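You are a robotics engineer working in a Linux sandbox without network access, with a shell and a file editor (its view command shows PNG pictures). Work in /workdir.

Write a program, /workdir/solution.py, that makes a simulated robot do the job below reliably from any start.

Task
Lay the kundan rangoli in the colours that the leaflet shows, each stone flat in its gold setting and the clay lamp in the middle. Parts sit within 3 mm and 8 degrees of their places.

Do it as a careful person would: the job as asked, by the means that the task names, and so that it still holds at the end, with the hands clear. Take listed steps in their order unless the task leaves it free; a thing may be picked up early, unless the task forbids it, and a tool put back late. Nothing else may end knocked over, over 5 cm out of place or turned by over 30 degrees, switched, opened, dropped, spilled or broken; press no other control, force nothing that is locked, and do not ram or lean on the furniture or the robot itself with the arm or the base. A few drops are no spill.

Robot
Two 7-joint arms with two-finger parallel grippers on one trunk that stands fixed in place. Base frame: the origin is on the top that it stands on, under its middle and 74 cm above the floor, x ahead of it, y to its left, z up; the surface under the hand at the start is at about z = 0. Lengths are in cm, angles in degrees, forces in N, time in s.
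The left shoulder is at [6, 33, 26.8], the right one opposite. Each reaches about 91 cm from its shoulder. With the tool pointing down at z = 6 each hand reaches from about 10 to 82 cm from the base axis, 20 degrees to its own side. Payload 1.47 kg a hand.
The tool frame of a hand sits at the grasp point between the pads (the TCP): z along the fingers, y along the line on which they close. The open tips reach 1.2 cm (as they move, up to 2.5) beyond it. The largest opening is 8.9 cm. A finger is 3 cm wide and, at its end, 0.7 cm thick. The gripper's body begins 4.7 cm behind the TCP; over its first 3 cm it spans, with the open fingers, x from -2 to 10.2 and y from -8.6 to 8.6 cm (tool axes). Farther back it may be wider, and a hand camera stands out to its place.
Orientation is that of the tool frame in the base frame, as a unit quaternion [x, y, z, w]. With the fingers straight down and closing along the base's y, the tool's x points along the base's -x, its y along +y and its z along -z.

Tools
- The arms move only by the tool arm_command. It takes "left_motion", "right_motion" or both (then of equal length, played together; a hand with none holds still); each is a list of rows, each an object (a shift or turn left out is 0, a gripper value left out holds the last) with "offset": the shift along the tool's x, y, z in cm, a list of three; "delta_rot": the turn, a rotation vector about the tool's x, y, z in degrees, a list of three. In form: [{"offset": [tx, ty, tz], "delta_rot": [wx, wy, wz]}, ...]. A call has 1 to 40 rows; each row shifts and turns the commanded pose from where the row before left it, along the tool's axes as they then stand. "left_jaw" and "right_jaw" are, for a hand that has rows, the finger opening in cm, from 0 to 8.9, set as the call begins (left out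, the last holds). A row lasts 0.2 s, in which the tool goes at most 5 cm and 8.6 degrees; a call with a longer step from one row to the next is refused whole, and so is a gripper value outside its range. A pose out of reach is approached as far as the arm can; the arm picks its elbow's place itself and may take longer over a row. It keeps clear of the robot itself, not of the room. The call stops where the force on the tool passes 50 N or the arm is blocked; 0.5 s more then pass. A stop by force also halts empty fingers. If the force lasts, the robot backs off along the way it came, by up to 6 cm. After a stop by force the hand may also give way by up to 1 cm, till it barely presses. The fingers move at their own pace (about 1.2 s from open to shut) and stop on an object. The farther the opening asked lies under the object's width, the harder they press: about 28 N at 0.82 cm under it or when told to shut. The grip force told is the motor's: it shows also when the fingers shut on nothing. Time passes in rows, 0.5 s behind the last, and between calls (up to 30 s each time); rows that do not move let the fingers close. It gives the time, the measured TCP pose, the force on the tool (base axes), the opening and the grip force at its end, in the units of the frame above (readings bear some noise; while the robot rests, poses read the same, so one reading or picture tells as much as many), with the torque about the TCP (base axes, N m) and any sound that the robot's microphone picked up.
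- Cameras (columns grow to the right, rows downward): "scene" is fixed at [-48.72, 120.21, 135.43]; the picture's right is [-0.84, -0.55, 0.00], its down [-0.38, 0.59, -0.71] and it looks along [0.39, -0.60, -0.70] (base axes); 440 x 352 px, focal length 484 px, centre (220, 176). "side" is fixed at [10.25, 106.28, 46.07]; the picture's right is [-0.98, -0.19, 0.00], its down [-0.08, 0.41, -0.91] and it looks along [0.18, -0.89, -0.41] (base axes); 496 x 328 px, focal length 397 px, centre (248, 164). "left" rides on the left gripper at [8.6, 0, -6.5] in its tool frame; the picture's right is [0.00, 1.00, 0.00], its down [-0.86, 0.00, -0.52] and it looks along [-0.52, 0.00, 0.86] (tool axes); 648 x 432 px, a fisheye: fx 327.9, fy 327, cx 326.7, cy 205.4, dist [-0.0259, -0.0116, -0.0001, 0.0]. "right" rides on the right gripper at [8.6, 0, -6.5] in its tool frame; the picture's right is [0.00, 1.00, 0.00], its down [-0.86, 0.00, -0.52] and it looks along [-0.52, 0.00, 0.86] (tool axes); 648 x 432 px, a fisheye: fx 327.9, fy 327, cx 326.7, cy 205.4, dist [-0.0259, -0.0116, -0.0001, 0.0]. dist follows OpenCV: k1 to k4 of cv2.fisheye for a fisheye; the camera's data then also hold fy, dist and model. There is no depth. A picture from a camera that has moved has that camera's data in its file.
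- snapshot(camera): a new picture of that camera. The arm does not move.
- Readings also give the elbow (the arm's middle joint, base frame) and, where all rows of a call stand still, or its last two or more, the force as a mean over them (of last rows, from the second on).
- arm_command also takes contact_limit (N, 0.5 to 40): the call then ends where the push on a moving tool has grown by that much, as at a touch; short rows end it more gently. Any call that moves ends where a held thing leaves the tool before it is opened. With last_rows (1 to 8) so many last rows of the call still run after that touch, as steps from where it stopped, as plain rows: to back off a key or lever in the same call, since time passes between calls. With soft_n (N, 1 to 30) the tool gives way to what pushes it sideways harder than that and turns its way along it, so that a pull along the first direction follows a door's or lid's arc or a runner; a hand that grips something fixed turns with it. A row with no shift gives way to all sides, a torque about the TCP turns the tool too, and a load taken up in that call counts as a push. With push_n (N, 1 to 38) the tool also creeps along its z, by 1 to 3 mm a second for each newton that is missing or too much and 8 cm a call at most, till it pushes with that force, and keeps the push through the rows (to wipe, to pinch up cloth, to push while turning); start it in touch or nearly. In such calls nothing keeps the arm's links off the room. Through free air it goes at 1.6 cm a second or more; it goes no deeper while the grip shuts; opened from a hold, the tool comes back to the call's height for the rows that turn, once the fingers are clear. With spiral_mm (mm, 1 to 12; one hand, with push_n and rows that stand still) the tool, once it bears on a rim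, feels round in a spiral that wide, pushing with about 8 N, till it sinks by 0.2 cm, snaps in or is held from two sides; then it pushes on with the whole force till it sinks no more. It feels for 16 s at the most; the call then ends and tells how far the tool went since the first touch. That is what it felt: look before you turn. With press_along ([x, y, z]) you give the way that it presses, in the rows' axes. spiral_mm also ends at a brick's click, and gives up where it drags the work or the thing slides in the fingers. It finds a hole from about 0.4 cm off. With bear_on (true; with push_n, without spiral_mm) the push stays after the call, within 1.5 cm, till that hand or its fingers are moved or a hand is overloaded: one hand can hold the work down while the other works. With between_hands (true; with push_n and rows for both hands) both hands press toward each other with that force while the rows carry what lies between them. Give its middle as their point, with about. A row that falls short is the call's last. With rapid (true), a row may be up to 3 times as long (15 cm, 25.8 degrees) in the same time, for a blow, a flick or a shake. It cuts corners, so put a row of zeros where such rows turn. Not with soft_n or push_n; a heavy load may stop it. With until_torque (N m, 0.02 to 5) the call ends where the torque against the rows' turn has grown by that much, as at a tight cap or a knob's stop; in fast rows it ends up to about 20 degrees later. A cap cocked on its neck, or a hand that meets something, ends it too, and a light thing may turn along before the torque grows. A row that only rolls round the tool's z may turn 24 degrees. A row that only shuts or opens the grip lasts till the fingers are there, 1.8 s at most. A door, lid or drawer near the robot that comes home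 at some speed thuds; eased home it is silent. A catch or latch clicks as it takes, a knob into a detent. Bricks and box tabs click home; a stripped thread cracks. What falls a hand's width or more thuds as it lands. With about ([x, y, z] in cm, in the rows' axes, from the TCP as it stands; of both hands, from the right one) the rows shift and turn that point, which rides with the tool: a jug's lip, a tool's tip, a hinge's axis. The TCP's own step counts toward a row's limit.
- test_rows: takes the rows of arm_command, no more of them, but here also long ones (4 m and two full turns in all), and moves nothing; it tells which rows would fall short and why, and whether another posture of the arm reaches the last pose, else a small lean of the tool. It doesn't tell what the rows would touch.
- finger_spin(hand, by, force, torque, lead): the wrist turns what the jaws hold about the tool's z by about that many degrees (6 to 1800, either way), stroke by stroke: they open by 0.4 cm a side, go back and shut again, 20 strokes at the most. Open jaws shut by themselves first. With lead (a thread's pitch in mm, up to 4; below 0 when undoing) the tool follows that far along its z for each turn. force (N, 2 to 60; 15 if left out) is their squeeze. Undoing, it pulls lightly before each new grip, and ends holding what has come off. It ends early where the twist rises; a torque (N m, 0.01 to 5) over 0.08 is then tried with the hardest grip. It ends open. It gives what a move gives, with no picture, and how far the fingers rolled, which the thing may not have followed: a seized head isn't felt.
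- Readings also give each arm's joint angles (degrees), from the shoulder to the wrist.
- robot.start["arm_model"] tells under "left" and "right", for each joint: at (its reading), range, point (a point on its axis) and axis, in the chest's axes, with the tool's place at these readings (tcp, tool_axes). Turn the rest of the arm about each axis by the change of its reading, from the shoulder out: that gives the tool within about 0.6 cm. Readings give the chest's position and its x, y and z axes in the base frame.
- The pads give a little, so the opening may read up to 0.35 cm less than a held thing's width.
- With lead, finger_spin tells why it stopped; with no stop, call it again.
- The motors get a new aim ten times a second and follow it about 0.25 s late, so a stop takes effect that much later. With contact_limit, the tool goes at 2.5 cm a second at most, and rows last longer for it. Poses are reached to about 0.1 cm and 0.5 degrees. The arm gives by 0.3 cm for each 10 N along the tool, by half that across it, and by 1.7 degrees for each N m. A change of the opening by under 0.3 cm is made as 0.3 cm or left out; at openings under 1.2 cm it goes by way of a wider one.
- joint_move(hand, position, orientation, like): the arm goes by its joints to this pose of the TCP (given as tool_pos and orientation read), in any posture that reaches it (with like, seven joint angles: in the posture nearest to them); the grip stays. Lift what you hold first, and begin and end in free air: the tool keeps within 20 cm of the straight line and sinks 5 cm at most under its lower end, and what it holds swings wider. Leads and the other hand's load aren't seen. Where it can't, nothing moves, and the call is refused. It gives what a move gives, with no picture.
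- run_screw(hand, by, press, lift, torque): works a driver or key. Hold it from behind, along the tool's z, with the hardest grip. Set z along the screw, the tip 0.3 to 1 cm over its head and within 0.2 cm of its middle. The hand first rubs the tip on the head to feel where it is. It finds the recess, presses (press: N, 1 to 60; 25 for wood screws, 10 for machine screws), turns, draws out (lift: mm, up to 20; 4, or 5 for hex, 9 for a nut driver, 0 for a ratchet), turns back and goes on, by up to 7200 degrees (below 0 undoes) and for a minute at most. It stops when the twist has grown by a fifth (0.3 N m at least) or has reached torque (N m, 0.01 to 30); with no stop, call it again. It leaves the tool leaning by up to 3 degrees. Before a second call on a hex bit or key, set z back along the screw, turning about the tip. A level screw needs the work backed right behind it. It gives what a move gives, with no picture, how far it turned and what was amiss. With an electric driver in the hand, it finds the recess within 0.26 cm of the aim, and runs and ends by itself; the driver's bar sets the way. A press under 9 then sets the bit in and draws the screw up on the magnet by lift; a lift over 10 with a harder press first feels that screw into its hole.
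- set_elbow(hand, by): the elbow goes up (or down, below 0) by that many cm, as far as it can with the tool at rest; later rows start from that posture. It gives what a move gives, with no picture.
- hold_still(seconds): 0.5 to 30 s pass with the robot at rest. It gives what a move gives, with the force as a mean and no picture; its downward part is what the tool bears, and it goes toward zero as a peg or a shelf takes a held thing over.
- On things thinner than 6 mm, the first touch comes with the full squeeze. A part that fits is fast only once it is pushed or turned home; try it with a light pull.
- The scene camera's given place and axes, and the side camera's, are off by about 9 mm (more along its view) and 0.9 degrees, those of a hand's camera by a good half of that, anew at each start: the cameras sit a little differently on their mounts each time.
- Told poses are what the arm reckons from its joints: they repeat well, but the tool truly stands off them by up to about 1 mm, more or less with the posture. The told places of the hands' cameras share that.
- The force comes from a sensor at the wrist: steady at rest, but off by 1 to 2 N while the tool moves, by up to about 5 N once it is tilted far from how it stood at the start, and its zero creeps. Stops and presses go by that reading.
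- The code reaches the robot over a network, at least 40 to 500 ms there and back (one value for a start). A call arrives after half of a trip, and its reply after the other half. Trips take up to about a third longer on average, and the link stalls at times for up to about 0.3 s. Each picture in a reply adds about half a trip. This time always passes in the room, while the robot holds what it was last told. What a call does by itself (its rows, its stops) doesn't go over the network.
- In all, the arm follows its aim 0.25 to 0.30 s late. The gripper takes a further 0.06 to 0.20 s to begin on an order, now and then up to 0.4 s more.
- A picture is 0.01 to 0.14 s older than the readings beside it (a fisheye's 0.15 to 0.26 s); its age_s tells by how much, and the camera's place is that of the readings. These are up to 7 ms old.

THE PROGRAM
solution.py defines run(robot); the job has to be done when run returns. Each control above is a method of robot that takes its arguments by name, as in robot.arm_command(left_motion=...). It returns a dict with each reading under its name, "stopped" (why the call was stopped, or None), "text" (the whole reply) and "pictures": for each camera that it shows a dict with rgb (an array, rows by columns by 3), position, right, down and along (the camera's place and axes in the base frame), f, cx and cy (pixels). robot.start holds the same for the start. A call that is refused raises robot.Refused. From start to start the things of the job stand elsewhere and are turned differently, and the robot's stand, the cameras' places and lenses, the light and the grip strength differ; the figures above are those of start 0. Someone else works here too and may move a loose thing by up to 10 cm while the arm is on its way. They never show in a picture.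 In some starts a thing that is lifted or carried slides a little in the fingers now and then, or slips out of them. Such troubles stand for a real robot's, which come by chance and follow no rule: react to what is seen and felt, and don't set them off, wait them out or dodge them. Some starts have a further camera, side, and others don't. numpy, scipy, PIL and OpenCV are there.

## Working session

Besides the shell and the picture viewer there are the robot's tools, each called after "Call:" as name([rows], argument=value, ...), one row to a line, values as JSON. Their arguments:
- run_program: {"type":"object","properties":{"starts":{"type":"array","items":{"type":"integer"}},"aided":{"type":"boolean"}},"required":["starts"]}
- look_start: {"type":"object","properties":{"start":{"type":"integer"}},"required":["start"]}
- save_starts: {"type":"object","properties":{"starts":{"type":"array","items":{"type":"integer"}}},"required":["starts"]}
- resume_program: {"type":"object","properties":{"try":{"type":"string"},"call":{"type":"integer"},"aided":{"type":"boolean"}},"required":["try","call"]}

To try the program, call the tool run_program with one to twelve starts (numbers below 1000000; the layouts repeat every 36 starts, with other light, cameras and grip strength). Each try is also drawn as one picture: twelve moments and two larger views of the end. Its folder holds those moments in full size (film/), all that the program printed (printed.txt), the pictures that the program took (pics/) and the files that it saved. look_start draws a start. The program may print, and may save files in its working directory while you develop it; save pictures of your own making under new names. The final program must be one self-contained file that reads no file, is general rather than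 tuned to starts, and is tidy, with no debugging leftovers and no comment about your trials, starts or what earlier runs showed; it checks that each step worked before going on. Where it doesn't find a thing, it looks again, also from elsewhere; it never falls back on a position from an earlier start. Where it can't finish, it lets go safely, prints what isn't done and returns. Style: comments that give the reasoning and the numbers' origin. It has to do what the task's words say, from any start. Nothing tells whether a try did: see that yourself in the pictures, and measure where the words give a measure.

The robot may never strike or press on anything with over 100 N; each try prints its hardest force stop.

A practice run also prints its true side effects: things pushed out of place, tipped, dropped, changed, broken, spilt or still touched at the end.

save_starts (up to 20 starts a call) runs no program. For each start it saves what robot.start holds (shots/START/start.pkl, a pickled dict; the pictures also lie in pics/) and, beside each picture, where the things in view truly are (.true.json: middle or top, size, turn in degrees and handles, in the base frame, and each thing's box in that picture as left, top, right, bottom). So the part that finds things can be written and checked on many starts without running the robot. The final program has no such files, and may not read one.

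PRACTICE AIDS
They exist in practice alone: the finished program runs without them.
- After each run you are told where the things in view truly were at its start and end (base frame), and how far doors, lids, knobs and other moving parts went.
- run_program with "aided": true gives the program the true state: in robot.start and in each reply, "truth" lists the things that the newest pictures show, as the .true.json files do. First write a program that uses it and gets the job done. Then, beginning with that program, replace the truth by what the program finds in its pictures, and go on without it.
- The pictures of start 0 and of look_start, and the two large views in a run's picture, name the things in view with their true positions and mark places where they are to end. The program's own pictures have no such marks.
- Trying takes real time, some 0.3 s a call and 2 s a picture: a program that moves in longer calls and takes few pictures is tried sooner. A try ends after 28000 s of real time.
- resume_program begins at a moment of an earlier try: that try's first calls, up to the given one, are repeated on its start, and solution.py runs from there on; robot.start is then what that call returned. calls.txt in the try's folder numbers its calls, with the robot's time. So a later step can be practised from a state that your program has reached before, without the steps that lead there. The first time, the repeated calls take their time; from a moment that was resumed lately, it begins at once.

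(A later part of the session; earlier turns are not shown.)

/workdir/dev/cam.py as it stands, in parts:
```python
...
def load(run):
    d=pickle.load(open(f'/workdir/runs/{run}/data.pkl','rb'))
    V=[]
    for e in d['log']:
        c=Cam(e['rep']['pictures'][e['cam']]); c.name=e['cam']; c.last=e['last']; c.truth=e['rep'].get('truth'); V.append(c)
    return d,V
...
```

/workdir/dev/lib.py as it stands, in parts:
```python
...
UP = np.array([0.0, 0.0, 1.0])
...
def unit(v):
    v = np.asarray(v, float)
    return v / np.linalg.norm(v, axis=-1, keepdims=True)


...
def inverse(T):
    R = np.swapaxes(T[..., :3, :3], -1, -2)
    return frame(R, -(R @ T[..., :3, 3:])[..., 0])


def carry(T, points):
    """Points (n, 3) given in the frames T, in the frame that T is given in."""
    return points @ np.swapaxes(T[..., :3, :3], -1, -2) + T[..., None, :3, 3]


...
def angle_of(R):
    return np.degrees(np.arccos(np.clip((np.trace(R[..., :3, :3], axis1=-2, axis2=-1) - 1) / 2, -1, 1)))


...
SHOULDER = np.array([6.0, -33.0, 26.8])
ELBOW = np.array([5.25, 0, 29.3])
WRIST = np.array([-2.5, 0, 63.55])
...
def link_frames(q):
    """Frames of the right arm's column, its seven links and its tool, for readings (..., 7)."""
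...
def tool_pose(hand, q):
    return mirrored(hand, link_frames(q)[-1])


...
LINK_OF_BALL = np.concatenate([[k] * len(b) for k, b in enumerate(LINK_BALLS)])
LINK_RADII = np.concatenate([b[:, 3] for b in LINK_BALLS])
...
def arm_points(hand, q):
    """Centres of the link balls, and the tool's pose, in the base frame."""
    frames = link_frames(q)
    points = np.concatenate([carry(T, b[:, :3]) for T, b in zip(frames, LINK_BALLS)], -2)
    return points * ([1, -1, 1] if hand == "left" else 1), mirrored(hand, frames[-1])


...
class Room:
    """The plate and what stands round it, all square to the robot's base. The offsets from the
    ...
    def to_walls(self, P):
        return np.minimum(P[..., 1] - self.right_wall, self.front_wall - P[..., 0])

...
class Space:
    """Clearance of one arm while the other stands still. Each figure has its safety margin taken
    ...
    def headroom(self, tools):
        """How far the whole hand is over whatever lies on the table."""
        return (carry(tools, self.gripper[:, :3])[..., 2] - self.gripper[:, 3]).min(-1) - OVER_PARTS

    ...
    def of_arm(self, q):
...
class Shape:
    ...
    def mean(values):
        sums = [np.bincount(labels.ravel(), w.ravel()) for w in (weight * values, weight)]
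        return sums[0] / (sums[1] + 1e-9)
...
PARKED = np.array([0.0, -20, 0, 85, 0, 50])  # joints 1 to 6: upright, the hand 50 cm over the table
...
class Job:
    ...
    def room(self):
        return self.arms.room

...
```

```bash
cd /workdir && cp tmp/solution_ctx10_b.py solution.py; cd dev && cat > wall_an.py <<'EOF'
import pickle, glob, sys, numpy as np
from lib import *
np.set_printoptions(suppress=True, precision=0, linewidth=200)
tot=0
for f in sorted(glob.glob('../runs/%s_*/wall.pkl'%sys.argv[1])):
    d=pickle.load(open(f,'rb')); room=Room(d['plate']); room.right_wall=-52.7
    sp=Space(room,'right',np.append(PARKED,0),8.9)
    print(f)
    def cl(a,b):
        qq=np.linspace(a,b,25); P,T=arm_points('right',qq); pick=LINK_OF_BALL>=1
        return (room.to_walls(P[:,pick])-LINK_RADII[pick]).min(), sp.of_arm(qq).min(), sp.headroom(T).min()
    for i,e in enumerate(d['log']):
        if e[0]=='move' and e[1]=='right':
            _,h,q0,like,q,stop,txt=e; tot+=1
            p,a=cl(q0,like),cl(q0,q)
            if stop or np.abs(q-like).max()>30 or a[0]<1.8:
                print(i,'off %.0f'%np.abs(q-like).max(),'plan %.1f %.1f act %.1f %.1f %.1f'%(*p[:2],*a),q0,like,q,(stop or '')[21:75])
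print(tot)
EOF
python3 wall_an.py 040
```

```text
../runs/040_start16/wall.pkl
0 off 2 plan 0.4 -5.5 act 0.4 -5.5 20.6 [-65. -20.  39. 123.  13.  73. 148.] [  0. -20.   0.  85.   0.  50. 148.] [ -2. -20.   1.  85.   1.  50. 148.] 
127 off 145 plan 2.9 -0.1 act -6.5 -9.5 27.5 [142. -27. -47. 122.  14. 140. 145.] [167. -88.   6. 114. -35. 109. 167.] [ 22. -52. -21. 110.  49. 129.  63.] 
128 off 3 plan -5.9 -8.9 act -6.1 -9.1 42.6 [ 22. -52. -21. 110.  49. 129.  63.] [ 94. -44.  -8. 113.  15.  89. 115.] [ 97. -44.  -9. 113.  14.  89. 116.] 
129 off 14 plan -1.1 -4.1 act -1.1 -4.1 42.6 [ 97. -44.  -9. 113.  14.  89. 116.] [167. -36.   5. 116. -18.  49. 167.] [154. -37.  13. 116.  -7.  48. 159.] 
212 off 50 plan 2.9 -0.1 act 3.9 0.9 16.5 [133. -36. -36. 145. -64.  90. -39.] [167. -64. -55. 106. -48.  66.  21.] [135. -30. -53. 110.   2.  51. -11.] 
213 off 110 plan 2.0 -1.0 act -8.1 -11.1 37.0 [135. -30. -53. 110.   2.  51. -11.] [ 167. -108.  -15.  131.  -28.   54.   -7.] [ 57. -49. -30. 125.  81. 111. -81.] 
214 off 0 plan -8.1 -11.1 act -8.1 -11.1 13.2 [ 57. -49. -30. 125.  81. 111. -81.] [156. -37.  -9. 158.  -4.  32. 106.] [156. -37.  -9. 158.  -4.  32. 106.] 
250 off 58 plan 6.2 -1.8 act 6.1 0.5 29.6 [ 35. -49. 105.  72. -21.  93. -40.] [  5. -96.  32.  88.  24. 119. -81.] [ 46. -38.  78.  88. -24. 119. -23.] 
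281 off 95 plan 2.6 -0.4 act -1.4 -4.4 35.2 [145. -42.   8. 126. -15.  68. 163.] [167. -91. -35. 121.   9.  18. 167.] [ 91. -34. -38. 115. 104.  85. 127.] 
282 off 4 plan -1.4 -4.4 act -1.4 -4.4 38.9 [ 91. -34. -38. 115. 104.  85. 127.] [160. -46. -50. 124.  83.  13. 167.] [156. -43. -50. 124.  87.  17. 166.] 
286 off 91 plan 3.1 0.1 act 7.5 3.8 9.7 [132. -11. -59. 130.   3.  60. -72.] [150. -47. -49. 107.  30.  36. -59.] [ 59. -17.  -1. 102.  86.  76. -82.] 
287 off 54 plan -1.9 -4.9 act -2.4 -5.4 55.2 [ 59. -17.  -1. 102.  86.  76. -82.] [113. -50. -20.  92.  72.  45. -64.] [ 58. -37. -16.  92. 110.  80. -63.] 
288 off 46 plan -6.5 -9.5 act -6.0 -9.0 75.7 [ 58. -37. -16.  92. 110.  80. -63.] [113. -60. -28.  88.  84.  47. -54.] [ 67. -37. -37.  89. 124.  83. -46.] 
289 off 38 plan -7.6 -10.6 act -7.3 -10.3 55.9 [ 67. -37. -37.  89. 124.  83. -46.] [167. -83. -40.  83.  57.  13. -46.] [151. -63. -63.  80.  96.  37. -55.] 
326 off 98 plan 3.5 0.5 act 4.0 -4.9 24.5 [147. -35.  34. 131. -22. 111.   1.] [167. -62. -41.  79.  11.  96. -53.] [ 69.  -4. -37.  72.  87. 142. -89.] 
381 off 67 plan 3.6 0.6 act 3.6 0.6 13.4 [ 167.  -43. -102.  112.  -22.   30.    9.] [164. -76. -71. 121.  -9.  21.  39.] [152. -42. -74. 116.  58.  36.  -6.] 
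382 off 105 plan 2.5 -0.5 act -3.1 -6.1 31.5 [152. -42. -74. 116.  58.  36.  -6.] [ 161. -108.  -40.  129.    3.   13.   70.] [ 95. -35. -54. 123. 108.  88.  24.] 
383 off 4 plan -3.1 -6.1 act -3.1 -6.1 10.0 [ 95. -35. -54. 123. 108.  88.  24.] [167. -51.   4. 173. -64.  47.  13.] [163. -51.   7. 173. -61.  45.  11.] 
387 off 129 plan 3.9 0.5 act -11.5 -14.5 10.1 [167. -68. -66. 173.  26.  52. 108.] [ 167. -108.  -48.  168.  -47.   26.  133.] [ 95. -75.  -8. 163.  82.  66.  48.] 
388 off 66 plan -11.6 -14.6 act -11.5 -14.5 19.4 [ 95. -75.  -8. 163.  82.  66.  48.] [ 167. -108.  -51.  173.  -16.   63.   35.] [110. -72. -11. 169.  50.  88. -21.] 
390 off 4 plan -9.2 -12.2 act -9.2 -12.2 15.9 [110. -72. -11. 169.  50.  88. -21.] [124. -59. -31. 161.  24. 104.  -5.] [121. -58. -28. 161.  25. 105.  -8.] 
393 off 2 plan -2.6 -5.6 act -2.6 -5.6 15.3 [121. -58. -28. 161.  25. 105.  -8.] [125. -55. -34. 159.  18. 109.  -3.] [127. -56. -35. 159.  18. 108.  -2.] 
397 off 4 plan -0.5 -3.5 act -0.5 -3.5 14.7 [127. -56. -35. 159.  18. 108.  -2.] [102. -29. -17. 139. -31. 138.  -7.] [ 98. -28. -13. 139. -31. 137.  -9.] 
488 off 42 plan 3.1 0.1 act 2.1 -0.9 41.2 [141. -40. -54. 115.  52.  15.  86.] [167. -65. -21. 107.   5.  40. 113.] [136. -54. -21. 104.  47.  52.  87.] 
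492 off 176 plan 3.0 0.0 act 3.9 0.9 4.2 [130. -28.  13. 161. -17.  61. 132.] [160. -59.  15. 121. -60.  75. 133.] [151. -30.  29.  92. 116. -82. -42.] 
568 off 55 plan 3.8 0.8 act -0.5 -3.5 7.1 [ 22. -81. 102.  75.   7. 109.  58.] [  18. -108.   45.  122.  -33.  129.  -12.] [ 48. -64.  62. 114. -27. 157.  42.] 
569 off 1 plan -0.5 -3.5 act -0.5 -3.5 19.0 [ 48. -64.  62. 114. -27. 157.  42.] [ 11. -28.   1. 138.  11.  65. -60.] [ 11. -28.  -0. 138.  11.  65. -60.] 
579 off 47 plan 3.5 0.5 act 4.0 1.0 52.7 [114. -21. -26. 103.  -2.  28.  70.] [167. -52. -59.  77. -12.  13.  76.] [158. -39. -65.  75.  35.  16.  46.] 
588 off 72 plan 6.8 3.8 act 7.2 4.2 3.5 [  40.  -37.  105.  133.  -32.   13. -127.] [   7. -108.   65.   97.  -47.   13.  -43.] [   1.  -46.  127.   95. -119.   71.  -35.] 
589 off 37 plan 13.4 0.6 act 12.8 0.7 22.1 [   1.  -46.  127.   95. -119.   71.  -35.] [  6. -77.  71. 107. -95.  73. -34.] [  12.  -40.   93.  109. -124.  106.  -44.] 
590 off 77 plan 3.6 -7.9 act -4.8 -7.8 43.7 [  12.  -40.   93.  109. -124.  106.  -44.] [  11. -108.   16.  119.  -71.   75.  -34.] [  82.  -51.   51.  123. -148.  150.  -56.] 
591 off 8 plan -4.8 -7.8 act -4.8 -7.8 51.1 [  82.  -51.   51.  123. -148.  150.  -56.] [  65.  -45.   45.  131. -108.  121.  -46.] [  73.  -40.   41.  132. -114.  128.  -49.] 
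592 off 1 plan 1.0 -4.4 act 1.0 -4.4 32.2 [  73.  -40.   41.  132. -114.  128.  -49.] [ 49. -39.  38. 140. -68.  93. -37.] [ 48. -40.  39. 140. -68.  92. -37.] 
597 off 118 plan 3.8 0.8 act -6.1 -9.1 28.1 [161. -20. -83.  96. -19.  75.  73.] [167. -88. -18. 126. -86.  92.  14.] [ 57. -52.  -1. 131.  32.  39. -59.] 
599 off 0 plan -6.0 -9.0 act -6.0 -9.0 49.3 [ 57. -52.  -1. 131.  32.  39. -59.] [ 85. -50.  -1. 129.  16.  33. -47.] [ 84. -50.  -1. 129.  16.  33. -47.] 
601 off 1 plan -4.6 -7.6 act -4.6 -7.6 51.3 [ 84. -50.  -1. 129.  16.  33. -47.] [ 98. -49.  -1. 128.   8.  29. -41.] [ 98. -49.  -1. 128.   9.  30. -42.] 
603 off 1 plan -3.3 -6.3 act -3.3 -6.3 52.7 [ 98. -49.  -1. 128.   9.  30. -42.] [105. -49.  -1. 128.   5.  28. -38.] [104. -49.  -0. 128.   6.  28. -39.] 
607 off 2 plan -2.9 -5.9 act -2.9 -5.9 33.7 [104. -49.  -0. 128.   6.  28. -39.] [ 49. -40.  -2. 128.  -7.  65.  50.] [ 47. -40.  -1. 128.  -6.  65.  48.] 
608 off 2 plan -1.0 -4.0 act -1.0 -4.0 4.1 [ 47. -40.  -1. 128.  -6.  65.  48.] [ -7. -37.  -5. 167. -24.  69. 142.] [ -9. -38.  -2. 167. -22.  68. 141.] 
../runs/040_start2/wall.pkl
39 off 35 plan 3.4 0.4 act 3.5 0.5 61.2 [111. -23. -16.  91. -37.  45. 118.] [167. -52. -34.  61. -71.  35. 100.] [150. -42. -45.  64. -35.  23.  88.] 
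86 off 100 plan 3.4 0.4 act -8.5 -11.5 19.2 [ 165.  -40.  -18.  154.  -35.   33. -120.] [ 164.  -85.  -13.  131.   35.   51. -150.] [  64.  -55.  -14.  126.  102.  133. -175.] 
87 off 4 plan -8.5 -11.5 act -8.6 -11.6 31.8 [  64.  -55.  -14.  126.  102.  133. -175.] [ 153.  -28.  -90.   98.   27.   56. -167.] [ 154.  -31.  -89.   98.   23.   55. -165.] 
105 off 92 plan 3.1 0.1 act 2.0 -1.0 67.6 [ 41. -42.  64.  45.  -2.  74. -77.] [ 11. -77.  28.  73.  41.  13. -17.] [ 34. -60.  44.  71. -52.  16.  43.] 
116 off 35 plan 3.1 0.1 act 4.1 1.1 13.0 [146. -15. -81. 138. 124.  42. -36.] [ 161.  -70.  -71.  121.   84.   65. -112.] [ 150.  -35.  -82.  122.  107.   98. -109.] 
117 off 29 plan 3.1 0.1 act 1.4 -1.6 35.3 [ 150.  -35.  -82.  122.  107.   98. -109.] [ 167.  -94.  -46.  148.   35.   83. -153.] [ 140.  -65.  -44.  144.   53.  109. -175.] 
118 off 1 plan 1.4 -1.6 act 1.4 -1.6 8.5 [ 140.  -65.  -44.  144.   53.  109. -175.] [ 167.  -50.  -32.  173.   22.   25. -167.] [ 167.  -50.  -33.  173.   22.   25. -167.] 
122 off 86 plan 9.1 6.1 act 12.4 7.1 49.1 [  58.   -9.   90.   82.   -4.   41. -111.] [ 25. -46.  81.  46.  -8.  64. -81.] [ -0. -25. 168.  41. -79.  82. -65.] 
170 off 75 plan 3.8 0.8 act 3.8 0.8 25.9 [  31.  -59.   79.   98.    9.   72. -109.] [  16. -108.   39.   90.   22.   74. -110.] [ 42. -52.  92.  87. -53.  91. -65.] 
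171 off 44 plan 3.8 -0.7 act 3.8 -0.7 37.5 [ 42. -52.  92.  87. -53.  91. -65.] [ 22. -79.  56. 104. -22.  52. -51.] [ 40. -44.  72. 100. -66.  77. -28.] 
172 off 157 plan 4.3 -6.5 act 1.6 -3.9 48.5 [ 40. -44.  72. 100. -66.  77. -28.] [   2. -107.   20.  122.    9.   13.  -36.] [ 154.  -20.    8.  120. -148.  119.   -6.] 
180 off 9 plan 4.5 0.3 act 5.5 0.3 53.4 [ 142.  -21.    8.  123. -138.  114.  -14.] [ 139.  -30.   11.  117. -147.  106.   -9.] [ 141.  -22.   10.  122. -138.  113.  -12.]  the arm was blocked (arm near the robot's body); the 
205 off 123 plan 3.9 0.9 act -7.3 -10.3 19.7 [ 166.  -65.   30.  173.   12.   13. -144.] [167. -86.   6. 148.   9.  24. -76.] [ 109.  -64.   -6.  123. -104.  -69.   46.] 
206 off 70 plan -7.4 -10.4 act -9.5 -12.5 50.6 [ 109.  -64.   -6.  123. -104.  -69.   46.] [138. -86. -12. 123. -49. -17.  18.] [ 73. -51. -37. 106. -55. -75.  88.] 
207 off 89 plan -10.3 -13.3 act -9.5 -12.5 65.5 [ 73. -51. -37. 106. -55. -75.  88.] [120. -80. -27. 115. -24. -21.  40.] [ 74. -36. -56.  96. -52. -63. 128.] 
208 off 117 plan -8.2 -11.2 act -7.9 -10.9 45.6 [ 74. -36. -56.  96. -52. -63. 128.] [ 167. -108.  -17.  123.    6.   34.   -9.] [ 57. -28. -39. 119. 123. 130. -42.] 
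209 off 87 plan -5.3 -8.3 act -2.0 -5.0 49.0 [ 57. -28. -39. 119. 123. 130. -42.] [162. -71. -56. 114.  12.  26. -78.] [  75.  -12.  -23.  107.   96.   81. -115.] 
288 off 47 plan 4.3 1.3 act 4.5 0.6 78.5 [ 146.  -22.    6.   72.   34.   29. -108.] [167. -48. -44.  37.  29.  38. -88.] [161. -36. -80.  32.  75.  50. -96.] 
332 off 75 plan 7.8 4.8 act -0.4 -3.4 41.4 [  1. -48.   8. 139.  46.  28.  79.] [-39. -78.  10. 121.  88.  14.  33.] [ 36. -54.  21. 110.  79. -55.  -8.] 
333 off 87 plan -0.8 -3.8 act -2.4 -5.4 51.1 [ 36. -54.  21. 110.  79. -55.  -8.] [ -18. -108.  -12.  142.   64.   54.  113.] [-105.  -64.  -31.  143.  118.  140.  114.] 
375 off 135 plan 3.6 0.6 act 1.7 -1.3 56.1 [160. -38. -56. 101.  -1.  13. -89.] [ 165.  -77.  -18.   91.   -3.   35. -146.] [  43.  -17.  -28.   88.  132.  108. -175.] 
376 off 2 plan 0.2 -2.8 act 0.2 -2.8 45.2 [  43.  -17.  -28.   88.  132.  108. -175.] [ 105.  -40.  -21.  124.   67.   68. -171.] [ 104.  -40.  -20.  124.   68.   69. -172.] 
377 off 1 plan 0.7 -3.6 act 0.7 -3.6 28.3 [ 104.  -40.  -20.  124.   68.   69. -172.] [ 167.  -63.  -14.  161.    2.   28. -167.] [ 167.  -64.  -15.  161.    1.   28. -166.] 
393 off 168 plan 6.0 2.2 act 2.0 -1.0 3.0 [ 16. -20.   3. 159.   1.  42. 157.] [ -5. -50.  -1. 108. -11.  75. 122.] [ 50. -22. -20.  67. 139. -93. -39.] 
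394 off 1 plan -4.4 -16.8 act -4.4 -16.7 52.0 [ 50. -22. -20.  67. 139. -93. -39.] [ 31. -37. -17.  65.  98. -43.  -7.] [ 32. -36. -17.  64.  99. -43.  -8.] 
395 off 1 plan -6.9 -19.4 act -6.9 -19.4 73.4 [ 32. -36. -17.  64.  99. -43.  -8.] [ 12. -51. -13.  62.  58.   8.  24.] [ 12. -51. -13.  62.  58.   8.  24.] 
396 off 2 plan -2.7 -12.5 act -2.7 -12.5 57.6 [ 12. -51. -13.  62.  58.   8.  24.] [-26. -80.  -5.  57. -24. 108.  87.] [-27. -80.  -6.  58. -22. 108.  86.] 
408 off 43 plan 12.4 2.5 act 15.0 0.3 32.5 [-63. -60.  60.  76.  43. 133. 116.] [-107.  -80.    7.  112.   25.  112.  100.] [-64. -72.  15. 115.   2. 103. 134.] 
409 off 141 plan 7.4 -2.6 act -12.5 -15.5 13.1 [-64. -72.  15. 115.   2. 103. 134.] [-151.  -99.  -46.  149.    7.   92.   83.] [ -81.   42. -174.  139.   37.  140.   -2.] 
410 off 1 plan -0.4 -7.8 act -0.4 -7.9 2.6 [ -81.   42. -174.  139.   37.  140.   -2.] [-147.  -59.   -8.  169.    9.   71.   86.] [-146.  -60.   -9.  169.    8.   70.   87.] 
425 off 36 plan 4.7 1.7 act 0.6 -2.4 30.4 [ 15. -64.  25. 136.  -9.  88. 151.] [-10. -93.  16. 113. -29. 102. 144.] [ 26. -76.  33. 108. -49. 125. 169.] 
427 off 25 plan 0.6 -2.4 act 0.6 -2.4 50.2 [ 26. -76.  33. 108. -49. 125. 169.] [ 16. -84.  42.  84. -62. 104. 168.] [ 30. -64.  64.  83. -87. 126. 174.] 
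450 off 122 plan 2.3 -0.7 act -6.2 -9.2 31.1 [145. -44. -48. 130. -66.  38. 161.] [ 167. -108.  -43.  148.  -68.   56.  167.] [ 99. -57. -19. 150.  54.  41.  80.] 
451 off 189 plan -6.9 -9.9 act -6.2 -9.2 24.9 [ 99. -57. -19. 150.  54.  41.  80.] [167. -98.  10. 160. -31.  95. 145.] [142. -64.  15. 145. 158. -68. -38.] 
452 off 1 plan -0.8 -3.8 act -0.8 -3.8 24.9 [142. -64.  15. 145. 158. -68. -38.] [146. -54.  16. 143. 101. -34.  10.] [145. -54.  17. 143. 102. -33.   9.] 
510 off 83 plan 4.2 1.2 act 4.2 1.2 53.3 [164. -41. -44. 110. -33.  22.  77.] [167. -65. -27.  88. -78.  13.   4.] [123. -16. -78.  57. -78. -53.  86.] 
540 off 20 plan 2.9 -0.1 act 1.7 -1.3 33.2 [ 154.  -56.  -59.  106.    3.   80. -103.] [ 167.  -85.  -41.  144.   37.  119. -148.] [ 147.  -68.  -38.  140.   40.  134. -168.] 
541 off 4 plan 1.7 -1.3 act 1.7 -1.3 18.7 [ 147.  -68.  -38.  140.   40.  134. -168.] [167. -37. -29. 160.  66.  91. -31.] [163. -36. -25. 160.  67.  94. -32.] 
../runs/040_start3/wall.pkl
1 off 2 plan 1.7 -2.9 act 1.7 -2.9 22.3 [-64. -15.  43. 116.  10.  76. 155.] [  0. -20.   0.  85.   0.  50. 155.] [ -2. -20.   1.  85.   1.  50. 155.] 
16 off 95 plan 7.6 4.0 act -3.5 -6.5 32.0 [ -8. -43.   1. 142.  10.  38. 148.] [-12. -62.   1. 127.  42.  13. 167.] [ 42. -50.  -1. 100. 111. -45.  72.] 
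17 off 2 plan -3.5 -10.7 act -3.5 -10.7 59.7 [ 42. -50.  -1. 100. 111. -45.  72.] [  5. -59. -10.  74.  27.  -2.  93.] [  5. -59. -10.  74.  28.  -2.  92.] 
43 off 105 plan 6.0 0.1 act -6.4 -9.4 5.3 [  8. -42.  38. 173. -11.  12. 164.] [ -0. -81.  -6. 173.  12.  13. 167.] [ 36. -66.  -7. 152. 117. -35.  64.] 
44 off 1 plan -6.4 -9.4 act -6.4 -9.4 27.9 [ 36. -66.  -7. 152. 117. -35.  64.] [ 21. -77.   6. 112. 112.  11. 107.] [ 21. -77.   6. 112. 111.  10. 107.] 
45 off 3 plan -1.4 -4.4 act -1.4 -4.4 56.7 [ 21. -77.   6. 112. 111.  10. 107.] [  6. -88.  19.  73. 106.  58. 150.] [  7. -88.  21.  74. 104.  56. 149.] 
59 off 72 plan 15.0 7.1 act 15.0 7.1 23.1 [ -6. -80. 100.  70. -75.  71. 133.] [-16. -93.  44.  71. -68.  48. 121.] [  -6.  -45.  115.   74. -140.   94.  112.] 
60 off 44 plan 15.0 2.7 act 15.0 1.2 48.3 [  -6.  -45.  115.   74. -140.   94.  112.] [ -15.  -76.   52.   73. -100.   59.  111.] [  -1.  -42.   90.   77. -144.   89.   95.] 
61 off 98 plan 15.0 -3.5 act 8.6 1.2 45.3 [  -1.  -42.   90.   77. -144.   89.   95.] [ -25. -106.  -12.   72.  -61.   25.  110.] [  24.  -65.   87.   76. -153.   83.   92.] 
180 off 48 plan 3.0 0.0 act -0.7 -3.7 59.6 [148. -43. -35.  90.   6.  26.  81.] [167. -76. -28. 120.  69.  13.  61.] [119. -50. -30. 119. 104.  57.  57.] 
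181 off 3 plan -0.7 -4.1 act -0.7 -3.9 33.3 [119. -50. -30. 119. 104.  57.  57.] [124.   3.  55.  94.  10.  50.  95.] [127.   3.  53.  94.  10.  50.  95.] 
224 off 297 plan 3.9 0.9 act -11.7 -14.7 6.8 [167. -52. -38. 173. -57.  29. 115.] [ 167. -108.   -7.  155.  -59.   34.  154.] [  71.  -64.  -21.  139.  -96.  -76. -143.] 
225 off 18 plan -11.9 -14.9 act -11.7 -14.7 48.1 [  71.  -64.  -21.  139.  -96.  -76. -143.] [ 95. -66. -34. 128. -54. -45. -66.] [ 77. -54. -35. 124. -55. -60. -48.] 
226 off 3 plan -10.1 -13.1 act -10.1 -13.1 58.6 [ 77. -54. -35. 124. -55. -60. -48.] [119. -67. -47. 117. -13. -15.  12.] [119. -68. -46. 117. -10. -15.   9.] 
227 off 32 plan -5.4 -8.4 act -5.4 -8.4 36.5 [119. -68. -46. 117. -10. -15.   9.] [167. -71. -72.  94.  70.  46. 167.] [164. -40. -99.  93. 102.  75. 165.] 
348 off 157 plan 5.5 2.5 act 1.8 -1.2 8.5 [  8. -36.   3. 159.   2.  56. -90.] [  5. -72.   5. 130. -44.  35.  20.] [  38.  -41.   16.  102.  104.  -71. -137.] 
349 off 114 plan -0.7 -3.7 act 1.8 -1.2 60.6 [  38.  -41.   16.  102.  104.  -71. -137.] [ 20. -75.  11. 102.   7. -29.  -4.] [  77.  -35.   57.   85.   34.  -60. -118.] 
350 off 78 plan -3.4 -6.4 act 0.1 -2.9 51.1 [  77.  -35.   57.   85.   34.  -60. -118.] [   1. -108.    7.  101.  -90.   13.  130.] [  75.  -39.   66.  110. -154.   91.   85.] 
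351 off 1 plan 0.1 -2.9 act 0.1 -2.9 30.6 [  75.  -39.   66.  110. -154.   91.   85.] [ 27. -49.  96.  86. -71.  15. -49.] [ 27. -49.  95.  86. -70.  15. -50.] 
378 off 121 plan 3.8 0.8 act 0.5 -2.5 4.6 [162. -28.  13. 164. -45.  61. 102.] [167. -94. -17. 141.  -4.  32. -60.] [ 124.  -50.  -34.  114. -112.  -69.   61.] 
379 off 59 plan 0.5 -2.5 act 0.5 -2.5 42.6 [ 124.  -50.  -34.  114. -112.  -69.   61.] [139. -47. -72. 121. -94. -28.  56.] [ 80.  -5. -38. 118. -72. -69.  65.] 
386 off 31 plan 3.5 0.5 act 4.5 0.7 2.0 [ 82. -27.  -2. 166.  -1.  41. 142.] [167. -44. -42. 111. -78.  88. 158.] [136. -31. -30. 113. -60.  68. 152.] 
396 off 32 plan 6.1 3.1 act 6.9 3.9 5.1 [ 47. -12.  -9. 145. -20.  67. 150.] [-80. -55.  40.  82.  33.  71. 110.] [-57. -39.  45.  84.   1.  65. 128.] 
397 off 59 plan 14.0 3.7 act 15.0 6.1 58.6 [-57. -39.  45.  84.   1.  65. 128.] [-96. -67.  12.  95. -11.  67. 104.] [-37. -49.  25.  90. -70.  99. 134.] 
399 off 48 plan 8.8 -0.8 act 6.5 -0.7 54.6 [-87. -72.   1.  98. -46.  84. 106.] [-136.  -95.  -22.  106.  -23.   68.   79.] [-171.  -72.  -41.  106.   25.   69.   44.] 
403 off 144 plan 7.1 -0.1 act 0.4 -14.9 9.8 [-156.  -63.   -2.  170.   14.   75.   80.] [-157.  -88.   -1.  118.   20.   61.  124.] [-104.  -49.   28.   81.  129.  -83.   -5.] 
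423 off 36 plan 3.6 0.6 act 3.2 0.2 66.3 [142. -33. -34.  93.  25.  27.  93.] [167. -57. -25.  55.  -3.  38.  28.] [153. -50. -39.  53.  33.  42.  13.] 
430 off 123 plan 3.1 0.1 act 3.3 -2.2 40.7 [146. -43. -18. 112.  18.  96. -20.] [167. -64. -68.  68.  16. 137. -69.] [  44.   24.  -25.   54.   48.  170. -138.] 
435 off 34 plan 3.8 0.8 act 4.8 1.8 44.1 [100. -18. -18.  94. -39.  91.  83.] [167. -46. -44.  59. -83. 141. 123.] [144. -27. -65.  61. -48. 120. 114.] 
494 off 305 plan 3.7 0.7 act 3.4 -9.1 68.0 [ 143.  -18.    4.   77.  -82.   11. -165.] [ 167.  -66.  -16.   70.  -53.   50. -167.] [ 55. -13. -39.  68. 103.  80. 138.] 
534 off 74 plan 3.7 0.7 act -1.4 -4.4 29.7 [162. -33. -58. 112. -81.  92. -23.] [164. -70. -31. 117. -42.  65.  72.] [ 94. -43. -13. 118.  32.  60.  19.] 
535 off 94 plan -5.7 -8.7 act -7.1 -10.1 47.6 [ 94. -43. -13. 118.  32.  60.  19.] [131. -76.  -8. 120.  15.  49.  93.] [ 37. -56. -14. 113.  91. 114.  56.] 
536 off 46 plan -12.8 -15.8 act -13.7 -16.7 56.7 [ 37. -56. -14. 113.  91. 114.  56.] [102. -82.  -9. 117.  44.  76. 111.] [ 56. -69. -22. 114.  76. 113.  94.] 
537 off 164 plan -14.9 -17.9 act -17.2 -33.3 39.6 [ 56. -69. -22. 114.  76. 113.  94.] [ 167. -108.   -4.  121.   -3.   39.  167.] [  40.   56. -127.   86.   90.  -95.   32.] 
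538 off 199 plan 0.8 -5.4 act -16.7 -30.1 25.7 [  40.   56. -127.   86.   90.  -95.   32.] [ 72.  31. -89. 107.  65. -65.  33.] [ -20.  -22.   17.  123. -129.   76. -166.] 
../runs/040_start8/wall.pkl
1 off 2 plan -0.6 -7.2 act -0.6 -7.2 19.8 [-67. -22.  36. 126.  14.  73. 144.] [  0. -20.   0.  85.   0.  50. 144.] [ -2. -20.   1.  85.   1.  50. 143.] 
9 off 314 plan 3.9 0.9 act -2.9 -5.9 44.1 [167. -38. -84. 101.  99.  69. 141.] [ 167. -108.  -37.  137.  105.   13.  167.] [  72.  -38.  -20.  147.  138.  102. -147.] 
12 off 2 plan -2.9 -5.9 act -2.9 -5.9 39.8 [  72.  -38.  -20.  147.  138.  102. -147.] [  82.  -35.  -17.  147.  117.   98. -111.] [  79.  -34.  -16.  147.  118.   99. -111.] 
14 off 2 plan -0.1 -3.1 act -0.1 -3.1 37.2 [  79.  -34.  -16.  147.  118.   99. -111.] [ 85. -33. -15. 147. 107.  96. -93.] [ 83. -33. -13. 148. 108.  97. -93.] 
18 off 1 plan 1.3 -1.7 act 1.3 -1.7 3.0 [ 83. -33. -13. 148. 108.  97. -93.] [ 36. -23.   3. 161.   2.  42. -42.] [ 36. -23.   4. 160.   2.  42. -42.] 
43 off 97 plan 3.2 0.2 act -11.8 -14.8 34.8 [150. -40. -12. 143.  41.  14.  81.] [167. -80.   7. 101.  23.  39.  92.] [ 80. -55. -37.  97. 120. 110.  73.] 
44 off 4 plan -11.8 -14.8 act -11.8 -14.8 34.6 [ 80. -55. -37.  97. 120. 110.  73.] [167. -22. -80.  91.  13.  76. 167.] [165. -19. -82.  91.  17.  77. 164.] 
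51 off 67 plan 12.6 2.0 act 13.5 7.1 37.1 [-32. -44.  26. 102.   5.  83. -33.] [-106.  -87.   51.   71.   13.  116.   13.] [-100.  -36.  118.   68.  -39.  127.   58.] 
53 off 115 plan -1.6 -5.2 act 2.1 -4.8 42.3 [-120.  -42.   62.   84.  -21.  138.   44.] [-167.  -80.  -10.  104.   12.  136.   -8.] [-52. -62.  22. 105.  -9. 133. 105.] 
54 off 1 plan 0.3 -8.9 act 0.4 -8.8 38.3 [-52. -62.  22. 105.  -9. 133. 105.] [-105.  -58.    1.  122.    1.   95.  105.] [-104.  -58.    1.  123.    0.   95.  106.] 
55 off 1 plan 0.1 -9.4 act 0.1 -9.4 31.9 [-104.  -58.    1.  123.    0.   95.  106.] [-159.  -53.  -19.  140.   12.   56.  105.] [-158.  -53.  -20.  140.   11.   56.  106.] 
61 off 47 plan 7.9 3.1 act 6.5 3.1 54.1 [-146.  -52.  -22.  106.   36.   75.  135.] [-125.  -59.  -38.  111.   52.   54.  114.] [-172.  -34.  -30.  109.   88.   90.  102.] 
63 off 33 plan 7.9 -2.9 act 7.9 -7.0 72.7 [-145.  -53.   -4.   99.   94.   64.  104.] [-121.  -72.   22.   89.  101.   39.  107.] [-93. -58.  38.  90.  69.  12. 110.] 
79 off 63 plan 2.6 -0.4 act -10.7 -13.7 37.2 [152. -57. -25. 124. -52.  89.  14.] [159. -77.  -9. 138.   5.  51.  67.] [ 96. -71.  -1. 133.  60.  83.  25.] 
81 off 75 plan -10.8 -13.8 act -13.6 -16.6 46.9 [ 96. -71.  -1. 133.  60.  83.  25.] [132. -84.   3. 143.  60.  48.  73.] [ 57. -82.  -6. 140. 100. 115.  64.] 
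83 off 2 plan -14.5 -17.5 act -14.5 -17.5 47.1 [ 57. -82.  -6. 140. 100. 115.  64.] [112. -90.   0. 146.  80.  64.  93.] [110. -89.  -0. 146.  81.  66.  92.] 
84 off 4 plan -12.3 -15.3 act -12.3 -15.3 47.0 [110. -89.  -0. 146.  81.  66.  92.] [167. -98.   7. 152.  61.  13. 121.] [164. -98.   6. 152.  65.  16. 118.] 
143 off 157 plan 9.1 5.5 act 5.4 2.4 3.0 [ -6. -30.   7. 166.   5.  44. 156.] [ -6. -64.   4. 108.   0.  68.  72.] [ 33. -27.  10.  61. 139. -90. -84.] 
144 off 1 plan 0.6 -7.2 act 0.6 -7.2 60.4 [ 33. -27.  10.  61. 139. -90. -84.] [ 24. -45.   7.  58. 103. -44. -66.] [ 23. -45.   7.  57. 104. -45. -67.] 
146 off 1 plan 0.0 -8.9 act 0.2 -8.9 76.4 [ 23. -45.   7.  57. 104. -45. -67.] [ 19. -54.   6.  56.  86. -22. -57.] [ 18. -54.   6.  57.  86. -22. -56.] 
147 off 3 plan 0.2 -8.5 act 0.2 -8.5 77.0 [ 18. -54.   6.  57.  86. -22. -56.] [ 14. -62.   5.  55.  67.   1. -48.] [ 15. -63.   5.  56.  64.   0. -46.] 
148 off 1 plan 0.3 -3.2 act 0.3 -3.2 46.5 [ 15. -63.   5.  56.  64.   0. -46.] [ -5. -98.  -0.  49.  -5.  91. -12.] [ -5. -98.  -1.  50.  -4.  90. -12.] 
177 off 69 plan 8.7 5.7 act 8.7 5.3 2.7 [ 20. -90.  80.  98.  62. 101. 112.] [ -6. -99.  47.  90.  47.  71.  88.] [ 15. -54.  83.  92. -22.  60. 128.] 
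178 off 52 plan 11.5 1.3 act 11.5 1.8 36.6 [ 15. -54.  83.  92. -22.  60. 128.] [ -9. -81.  49.  86.   5.  51.  95.] [  8. -52.  72.  84. -47.  62. 123.] 
195 off 79 plan 15.0 7.1 act 6.6 -2.6 53.6 [-36. -35.  36.  92.  -0.  69. 167.] [-29. -62.   4.  79.   0.  90. 159.] [-108.  -45.  -30.   73.   78.  129.  119.] 
196 off 52 plan 12.3 -4.1 act 12.3 -3.4 46.4 [-108.  -45.  -30.   73.   78.  129.  119.] [-21. -88. -28.  66.   1. 111. 150.] [-45. -56. -80.  62.  48. 127. 118.] 
239 off 36 plan 3.1 0.1 act 3.9 0.5 8.5 [ 80. -10.  -2. 138.  -1.  51. -41.] [ 152.  -49.  -53.  108.   -9.   25. -116.] [ 136.  -36.  -47.  107.   27.   28. -141.] 
240 off 50 plan 2.5 -0.5 act 1.0 -2.0 45.0 [ 136.  -36.  -47.  107.   27.   28. -141.] [ 167.  -83.  -40.  130.   33.   70. -113.] [ 117.  -45.  -37.  125.   70.  113. -140.] 
241 off 0 plan 1.0 -2.0 act 1.0 -2.0 12.9 [ 117.  -45.  -37.  125.   70.  113. -140.] [ 167.  -51.   -3.  170.    1.   24. -124.] [ 167.  -51.   -3.  170.    1.   24. -124.] 
275 off 126 plan 3.8 0.8 act -10.7 -13.7 22.9 [165. -62. -75. 111.  -2.  88. 120.] [ 167. -108.   11.  155.   24.   37.   -4.] [ 103.  -75.  -15.  135. -102.  -86.  122.] 
276 off 3 plan -10.7 -13.7 act -10.7 -13.7 29.6 [ 103.  -75.  -15.  135. -102.  -86.  122.] [158. -46.  20. 152. -91.  14. 120.] [155. -47.  22. 152. -90.  12. 120.] 
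309 off 35 plan 3.1 0.1 act 3.2 0.2 60.5 [ 130.  -37.  -62.   88.   71.   82. -153.] [ 167.  -57.  -27.   92.   82.   43. -152.] [ 132.  -42.  -31.   93.  110.   71. -149.] 
317 off 2 plan 1.5 -2.1 act 1.0 -2.1 55.5 [ 128.  -39.  -26.  102.   98.   69. -147.] [134. -54. -20. 120.  37.  59. -49.] [132. -54. -19. 120.  39.  60. -50.] 
320 off 0 plan 1.0 -2.0 act 1.0 -2.0 54.0 [132. -54. -19. 120.  39.  60. -50.] [131. -49. -14. 120.  42.  63. -46.] [131. -50. -14. 120.  42.  62. -46.] 
322 off 2 plan 1.6 -1.6 act 1.6 -1.5 52.3 [131. -50. -14. 120.  42.  62. -46.] [130. -47. -12. 120.  44.  64. -44.] [129. -47. -11. 120.  45.  64. -45.] 
327 off 1 plan 1.7 -1.5 act 1.7 -1.5 52.3 [129. -47. -11. 120.  45.  64. -45.] [ 133.  -41.  -37.   85.   47.  110. -113.] [ 132.  -40.  -37.   85.   48.  111. -114.] 
328 off 2 plan 1.3 -1.7 act 1.4 -1.6 35.8 [ 132.  -40.  -37.   85.   48.  111. -114.] [ 70. -25. -24. 112.  23.  81. -78.] [ 68. -25. -23. 112.  23.  81. -79.] 
372 off 37 plan 8.0 5.0 act 8.0 5.0 34.7 [ 34. -46.  84. 100. -36.  34.  13.] [ 16. -79.  58.  78. -25.  53.  20.] [ 24. -56.  82.  75. -62.  68.  35.] 
414 off 33 plan 3.4 0.4 act 3.6 0.6 60.8 [141. -39. -29.  93. -37.  50.  18.] [167. -54. -30.  88.  50.  62.  44.] [134. -38. -35.  85.  82.  86.  36.] 
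426 off 56 plan 7.4 -1.5 act 3.8 -0.5 44.4 [ 26. -54.  68.  87.  23.  58.  49.] [ 10. -81.  38.  89.  31.  36.  34.] [ 31. -61.  51.  89. -25.  34.  68.] 
428 off 59 plan 3.5 -1.9 act 0.4 -2.6 62.4 [ 31. -61.  51.  89. -25.  34.  68.] [ 12. -85.  29.  90.   7.  24.  44.] [ 35. -67.  45.  86. -53.  35.  78.] 
429 off 114 plan 0.4 -2.6 act -7.2 -16.1 51.8 [ 35. -67.  45.  86. -53.  35.  78.] [  -6. -108.    7.   91.   39.   13.   19.] [-70. -44. -89.  92. 153.  92.  27.] 
430 off 8 plan -12.7 -25.1 act -12.4 -24.8 51.8 [-70. -44. -89.  92. 153.  92.  27.] [-54. -39. -67. 109. 114.  80.  24.] [-61. -31. -66. 110. 120.  86.  27.] 
431 off 36 plan -22.5 -33.1 act -12.4 -24.9 52.4 [-61. -31. -66. 110. 120.  86.  27.] [-38. -34. -45. 127.  76.  67.  21.] [-64. -32. -62. 110. 112.  81.  27.]  the force on the tool passed its limit at 61 N (the r
436 off 28 plan -12.0 -24.9 act -12.0 -24.9 52.5 [-64. -32. -62. 110. 112.  81.  27.] [-66. -56. -62. 112.  91.  96.  25.] [-88. -28. -63. 114. 116. 124.  31.] 
437 off 11 plan -19.4 -27.2 act -14.2 -24.2 46.8 [-88. -28. -63. 114. 116. 124.  31.] [-62. -25. -47. 125.  87. 103.  27.] [-71. -26. -55. 120.  98. 112.  29.]  the force on the tool passed its limit at 198 N (the 
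440 off 0 plan -20.4 -24.4 act -20.4 -24.4 29.1 [-71. -26. -55. 120.  98. 112.  29.] [-31. -33. -21. 133.  49.  99. 103.] [-31. -33. -21. 133.  49.  99. 103.] 
441 off 2 plan -12.1 -15.1 act -12.1 -15.1 4.2 [-31. -33. -21. 133.  49.  99. 103.] [  8. -35.  12. 164.  -3.  73. 158.] [  6. -36.  13. 164.  -2.  73. 157.] 
476 off 32 plan 11.7 6.8 act 14.9 7.1 60.2 [-87. -34.  45.  71.  30.  81. -21.] [-112.  -59.   17.   56.   27.  104.  -28.] [-90. -51.  37.  59.  -4.  99. -12.] 
497 off 85 plan 5.5 2.5 act -4.4 -8.4 36.7 [  7. -46.   2. 123.   5.  80.  40.] [ -40. -100.  -13.  118.   12.  116.   27.] [-122.  -54.  -35.  109.   24.  149.  -58.] 
508 off 53 plan 3.9 0.9 act 3.5 -4.7 45.1 [165. -54.   8. 102.  78.  14.  15.] [167. -81. -53. 112.  75.  13.  59.] [133. -29. -68. 113. 114.  66.  64.] 
510 off 44 plan 3.2 0.2 act 3.2 0.2 30.5 [150. -46. -69. 120.  27.  40. -37.] [ 167.  -65.  -71.  126.  -61.   13. -136.] [ 160.  -52.  -67.  132.  -17.    3. -169.] 
545 off 135 plan 3.8 0.3 act 4.2 -5.0 59.1 [ 155.  -34.   10.  109.   -1.   25. -122.] [ 167.  -68.  -39.   90.  -24.   13. -117.] [  75.  -16.  -32.   85.  111.   63. -175.] 
570 off 300 plan 4.1 0.9 act 3.5 -4.7 31.7 [ 164.  -44.    2.  129.   -9.   81. -140.] [ 167.  -71.  -41.   94.  -36.   69. -167.] [ 23. -14.  12.  91.  72.  94. 133.] 
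1491
```

```bash
cd /workdir; cd dev && cat > offreg.py <<'EOF'
import pickle, glob, numpy as np
from lib import *
np.set_printoptions(suppress=True, precision=2, linewidth=200)
def data():
    rows=[r[6:9] for r in pickle.load(open('../tmp/moves.pkl','rb'))]; src=[0]*len(rows)
    for f in sorted(glob.glob('../runs/04*/wall.pkl')):
        for e in pickle.load(open(f,'rb'))['log']:
            if e[0]=='move': rows.append(e[2:5]); src.append(1)
    q0,like,q=[np.array([r[k] for r in rows]) for k in range(3)]
    ok=(np.linalg.norm(tool_pose('right',like)[:,:3,3]-tool_pose('right',q)[:,:3,3],axis=1)<1)&(angle_of(inverse(tool_pose('right',like))@tool_pose('right',q))<3)
    return q0[ok],like[ok],q[ok],np.array(src)[ok]
def geo(q):
    fr=link_frames(q); E=carry(fr[3],ELBOW[None])[...,0,:]-SHOULDER; W=carry(fr[5],WRIST[None])[...,0,:]-SHOULDER
    u=unit(W); e=E-u*(E*u).sum(-1,keepdims=True); top=UP-u*u[...,2:]
    deficit=np.linalg.norm(e,axis=-1)*np.linalg.norm(top,axis=-1)-e[...,2]
    sw=np.degrees(np.arccos(np.clip((unit(e)*unit(top)).sum(-1),-1,1)))
    return E,W,deficit,sw
if __name__=='__main__':
    q0,like,q,src=data()
    Pl,_=arm_points('right',like); Pq,_=arm_points('right',q)
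    shift=np.linalg.norm(Pl-Pq,axis=-1)[:,LINK_OF_BALL>=3].max(1)
    E,W,de,sw=geo(like); E2,_,de2,_=geo(q)
    bad=shift>5
    print(len(q),'bad',bad.sum(),'elbow rises in bad',(E2[bad,2]>E[bad,2]).mean())
    for name,x,edges in (('deficit',de,[0,1,2,3,4,6,8,10,13,16,20,25,50]),('swivel',sw,[0,15,30,45,60,75,90,120,150,181]),('q2',like[:,1],[-120,-90,-70,-60,-50,-45,-40,-30,0,30,60,120]),('Wz',W[:,2],[-30,0,10,20,25,30,35,40,50,70])):
        print(name)
        for a,b in zip(edges,edges[1:]):
            m=(x>=a)&(x<b)
            if m.any(): print('  %4d..%4d n %5d (stress %4d) bad %4d  shift50 %.1f 95 %.1f'%(a,b,m.sum(),(m&(src==1)).sum(),(bad&m).sum(),*np.percentile(shift[m],[50,95])))
EOF
python3 offreg.py
```

```text
14807 bad 141 elbow rises in bad 0.9929078014184397
deficit
     0..   1 n 13955 (stress 1033) bad    3  shift50 0.2 95 0.6
     1..   2 n   191 (stress   97) bad    0  shift50 0.5 95 2.1
     2..   3 n   111 (stress   45) bad    1  shift50 0.7 95 2.1
     3..   4 n    90 (stress   36) bad    4  shift50 0.6 95 2.9
     4..   6 n    95 (stress   52) bad    8  shift50 0.8 95 15.2
     6..   8 n    75 (stress   43) bad   11  shift50 0.7 95 15.0
     8..  10 n    49 (stress   31) bad   13  shift50 1.8 95 13.8
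    10..  13 n    73 (stress   46) bad   23  shift50 2.0 95 32.8
    13..  16 n    53 (stress   37) bad   18  shift50 2.2 95 27.8
    16..  20 n    41 (stress   28) bad   19  shift50 4.0 95 37.0
    20..  25 n    32 (stress   18) bad   16  shift50 7.8 95 48.3
    25..  50 n    42 (stress   28) bad   25  shift50 21.4 95 49.4
swivel
     0..  15 n 13790 (stress  927) bad    2  shift50 0.2 95 0.6
    15..  30 n   398 (stress  152) bad    1  shift50 0.5 95 2.0
    30..  45 n   150 (stress   58) bad    2  shift50 0.7 95 2.6
    45..  60 n    92 (stress   46) bad    5  shift50 1.1 95 5.0
    60..  75 n    77 (stress   49) bad    9  shift50 1.1 95 12.2
    75..  90 n    64 (stress   38) bad   19  shift50 2.8 95 19.3
    90.. 120 n    85 (stress   76) bad   39  shift50 3.4 95 31.5
   120.. 150 n    82 (stress   79) bad   37  shift50 1.6 95 42.5
   150.. 181 n    69 (stress   69) bad   27  shift50 1.0 95 47.3
q2
  -120.. -90 n    58 (stress   43) bad   32  shift50 19.9 95 49.5
   -90.. -70 n   121 (stress   86) bad   50  shift50 3.4 95 37.0
   -70.. -60 n    94 (stress   63) bad   26  shift50 2.0 95 28.1
   -60.. -50 n   129 (stress   74) bad   19  shift50 1.0 95 13.5
   -50.. -45 n   115 (stress   47) bad    7  shift50 0.5 95 6.3
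   -45.. -40 n   210 (stress   86) bad    2  shift50 0.5 95 1.8
   -40.. -30 n  1005 (stress  195) bad    1  shift50 0.3 95 1.2
   -30..   0 n  9444 (stress  799) bad    0  shift50 0.2 95 0.6
     0..  30 n  3404 (stress   97) bad    0  shift50 0.2 95 0.5
    30..  60 n   206 (stress    4) bad    2  shift50 0.3 95 0.9
    60.. 120 n    21 (stress    0) bad    2  shift50 0.8 95 7.7
Wz
   -30..   0 n    17 (stress   13) bad    1  shift50 0.3 95 7.7
     0..  10 n  9057 (stress  318) bad    3  shift50 0.2 95 0.6
    10..  20 n  3050 (stress  552) bad   14  shift50 0.2 95 0.9
    20..  25 n   668 (stress   59) bad   18  shift50 0.2 95 1.0
    25..  30 n   457 (stress   68) bad   18  shift50 0.2 95 2.9
    30..  35 n   297 (stress   77) bad   20  shift50 0.3 95 11.3
    35..  40 n   119 (stress   80) bad   24  shift50 0.4 95 25.4
    40..  50 n   173 (stress  151) bad   31  shift50 0.5 95 27.6
    50..  70 n   969 (stress  176) bad   12  shift50 0.3 95 0.9
```

```bash
cd /workdir/dev && cat > offplot.py <<'EOF'
from offreg import *
q0,like,q,src=data()
Pl,_=arm_points('right',like); Pq,_=arm_points('right',q)
shift=np.linalg.norm(Pl-Pq,axis=-1)[:,LINK_OF_BALL>=3].max(1)
E,W,de,sw=geo(like); E2,W2,de2,sw2=geo(q)
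def sc(x,y,name):
    im=np.full((420,420,3),255,np.uint8)
    X=(x-x.min())/(np.ptp(x))*380+20; Y=400-(y-y.min())/np.ptp(y)*370
    for i in np.argsort(shift):
        c=(0,0,255) if shift[i]>5 else (0,160,255) if shift[i]>2.5 else (150,150,150)
        cv2.circle(im,(int(X[i]),int(Y[i])),2,c,-1)
    cv2.putText(im,'%s x %.0f..%.0f y %.0f..%.0f'%(name,x.min(),x.max(),y.min(),y.max()),(4,14),0,.45,(0,0,0),1); return im
m=shift>5
ims=[sc(de,E[:,2],'deficit/Ez'),sc(W[:,2],E[:,2],'Wz/Ez'),sc(like[:,1],sw,'q2/swivel'),sc(like[:,3],de,'q4/deficit'),sc(W2[:,2],E2[:,2],'landed Wz/Ez'),sc(de,de2,'deficit/landed deficit')]
cv2.imwrite('../tmp/sc.png',np.vstack([np.hstack(ims[:3]),np.hstack(ims[3:])]))
EOF
python3 offplot.py
```

```text
(no output)
```

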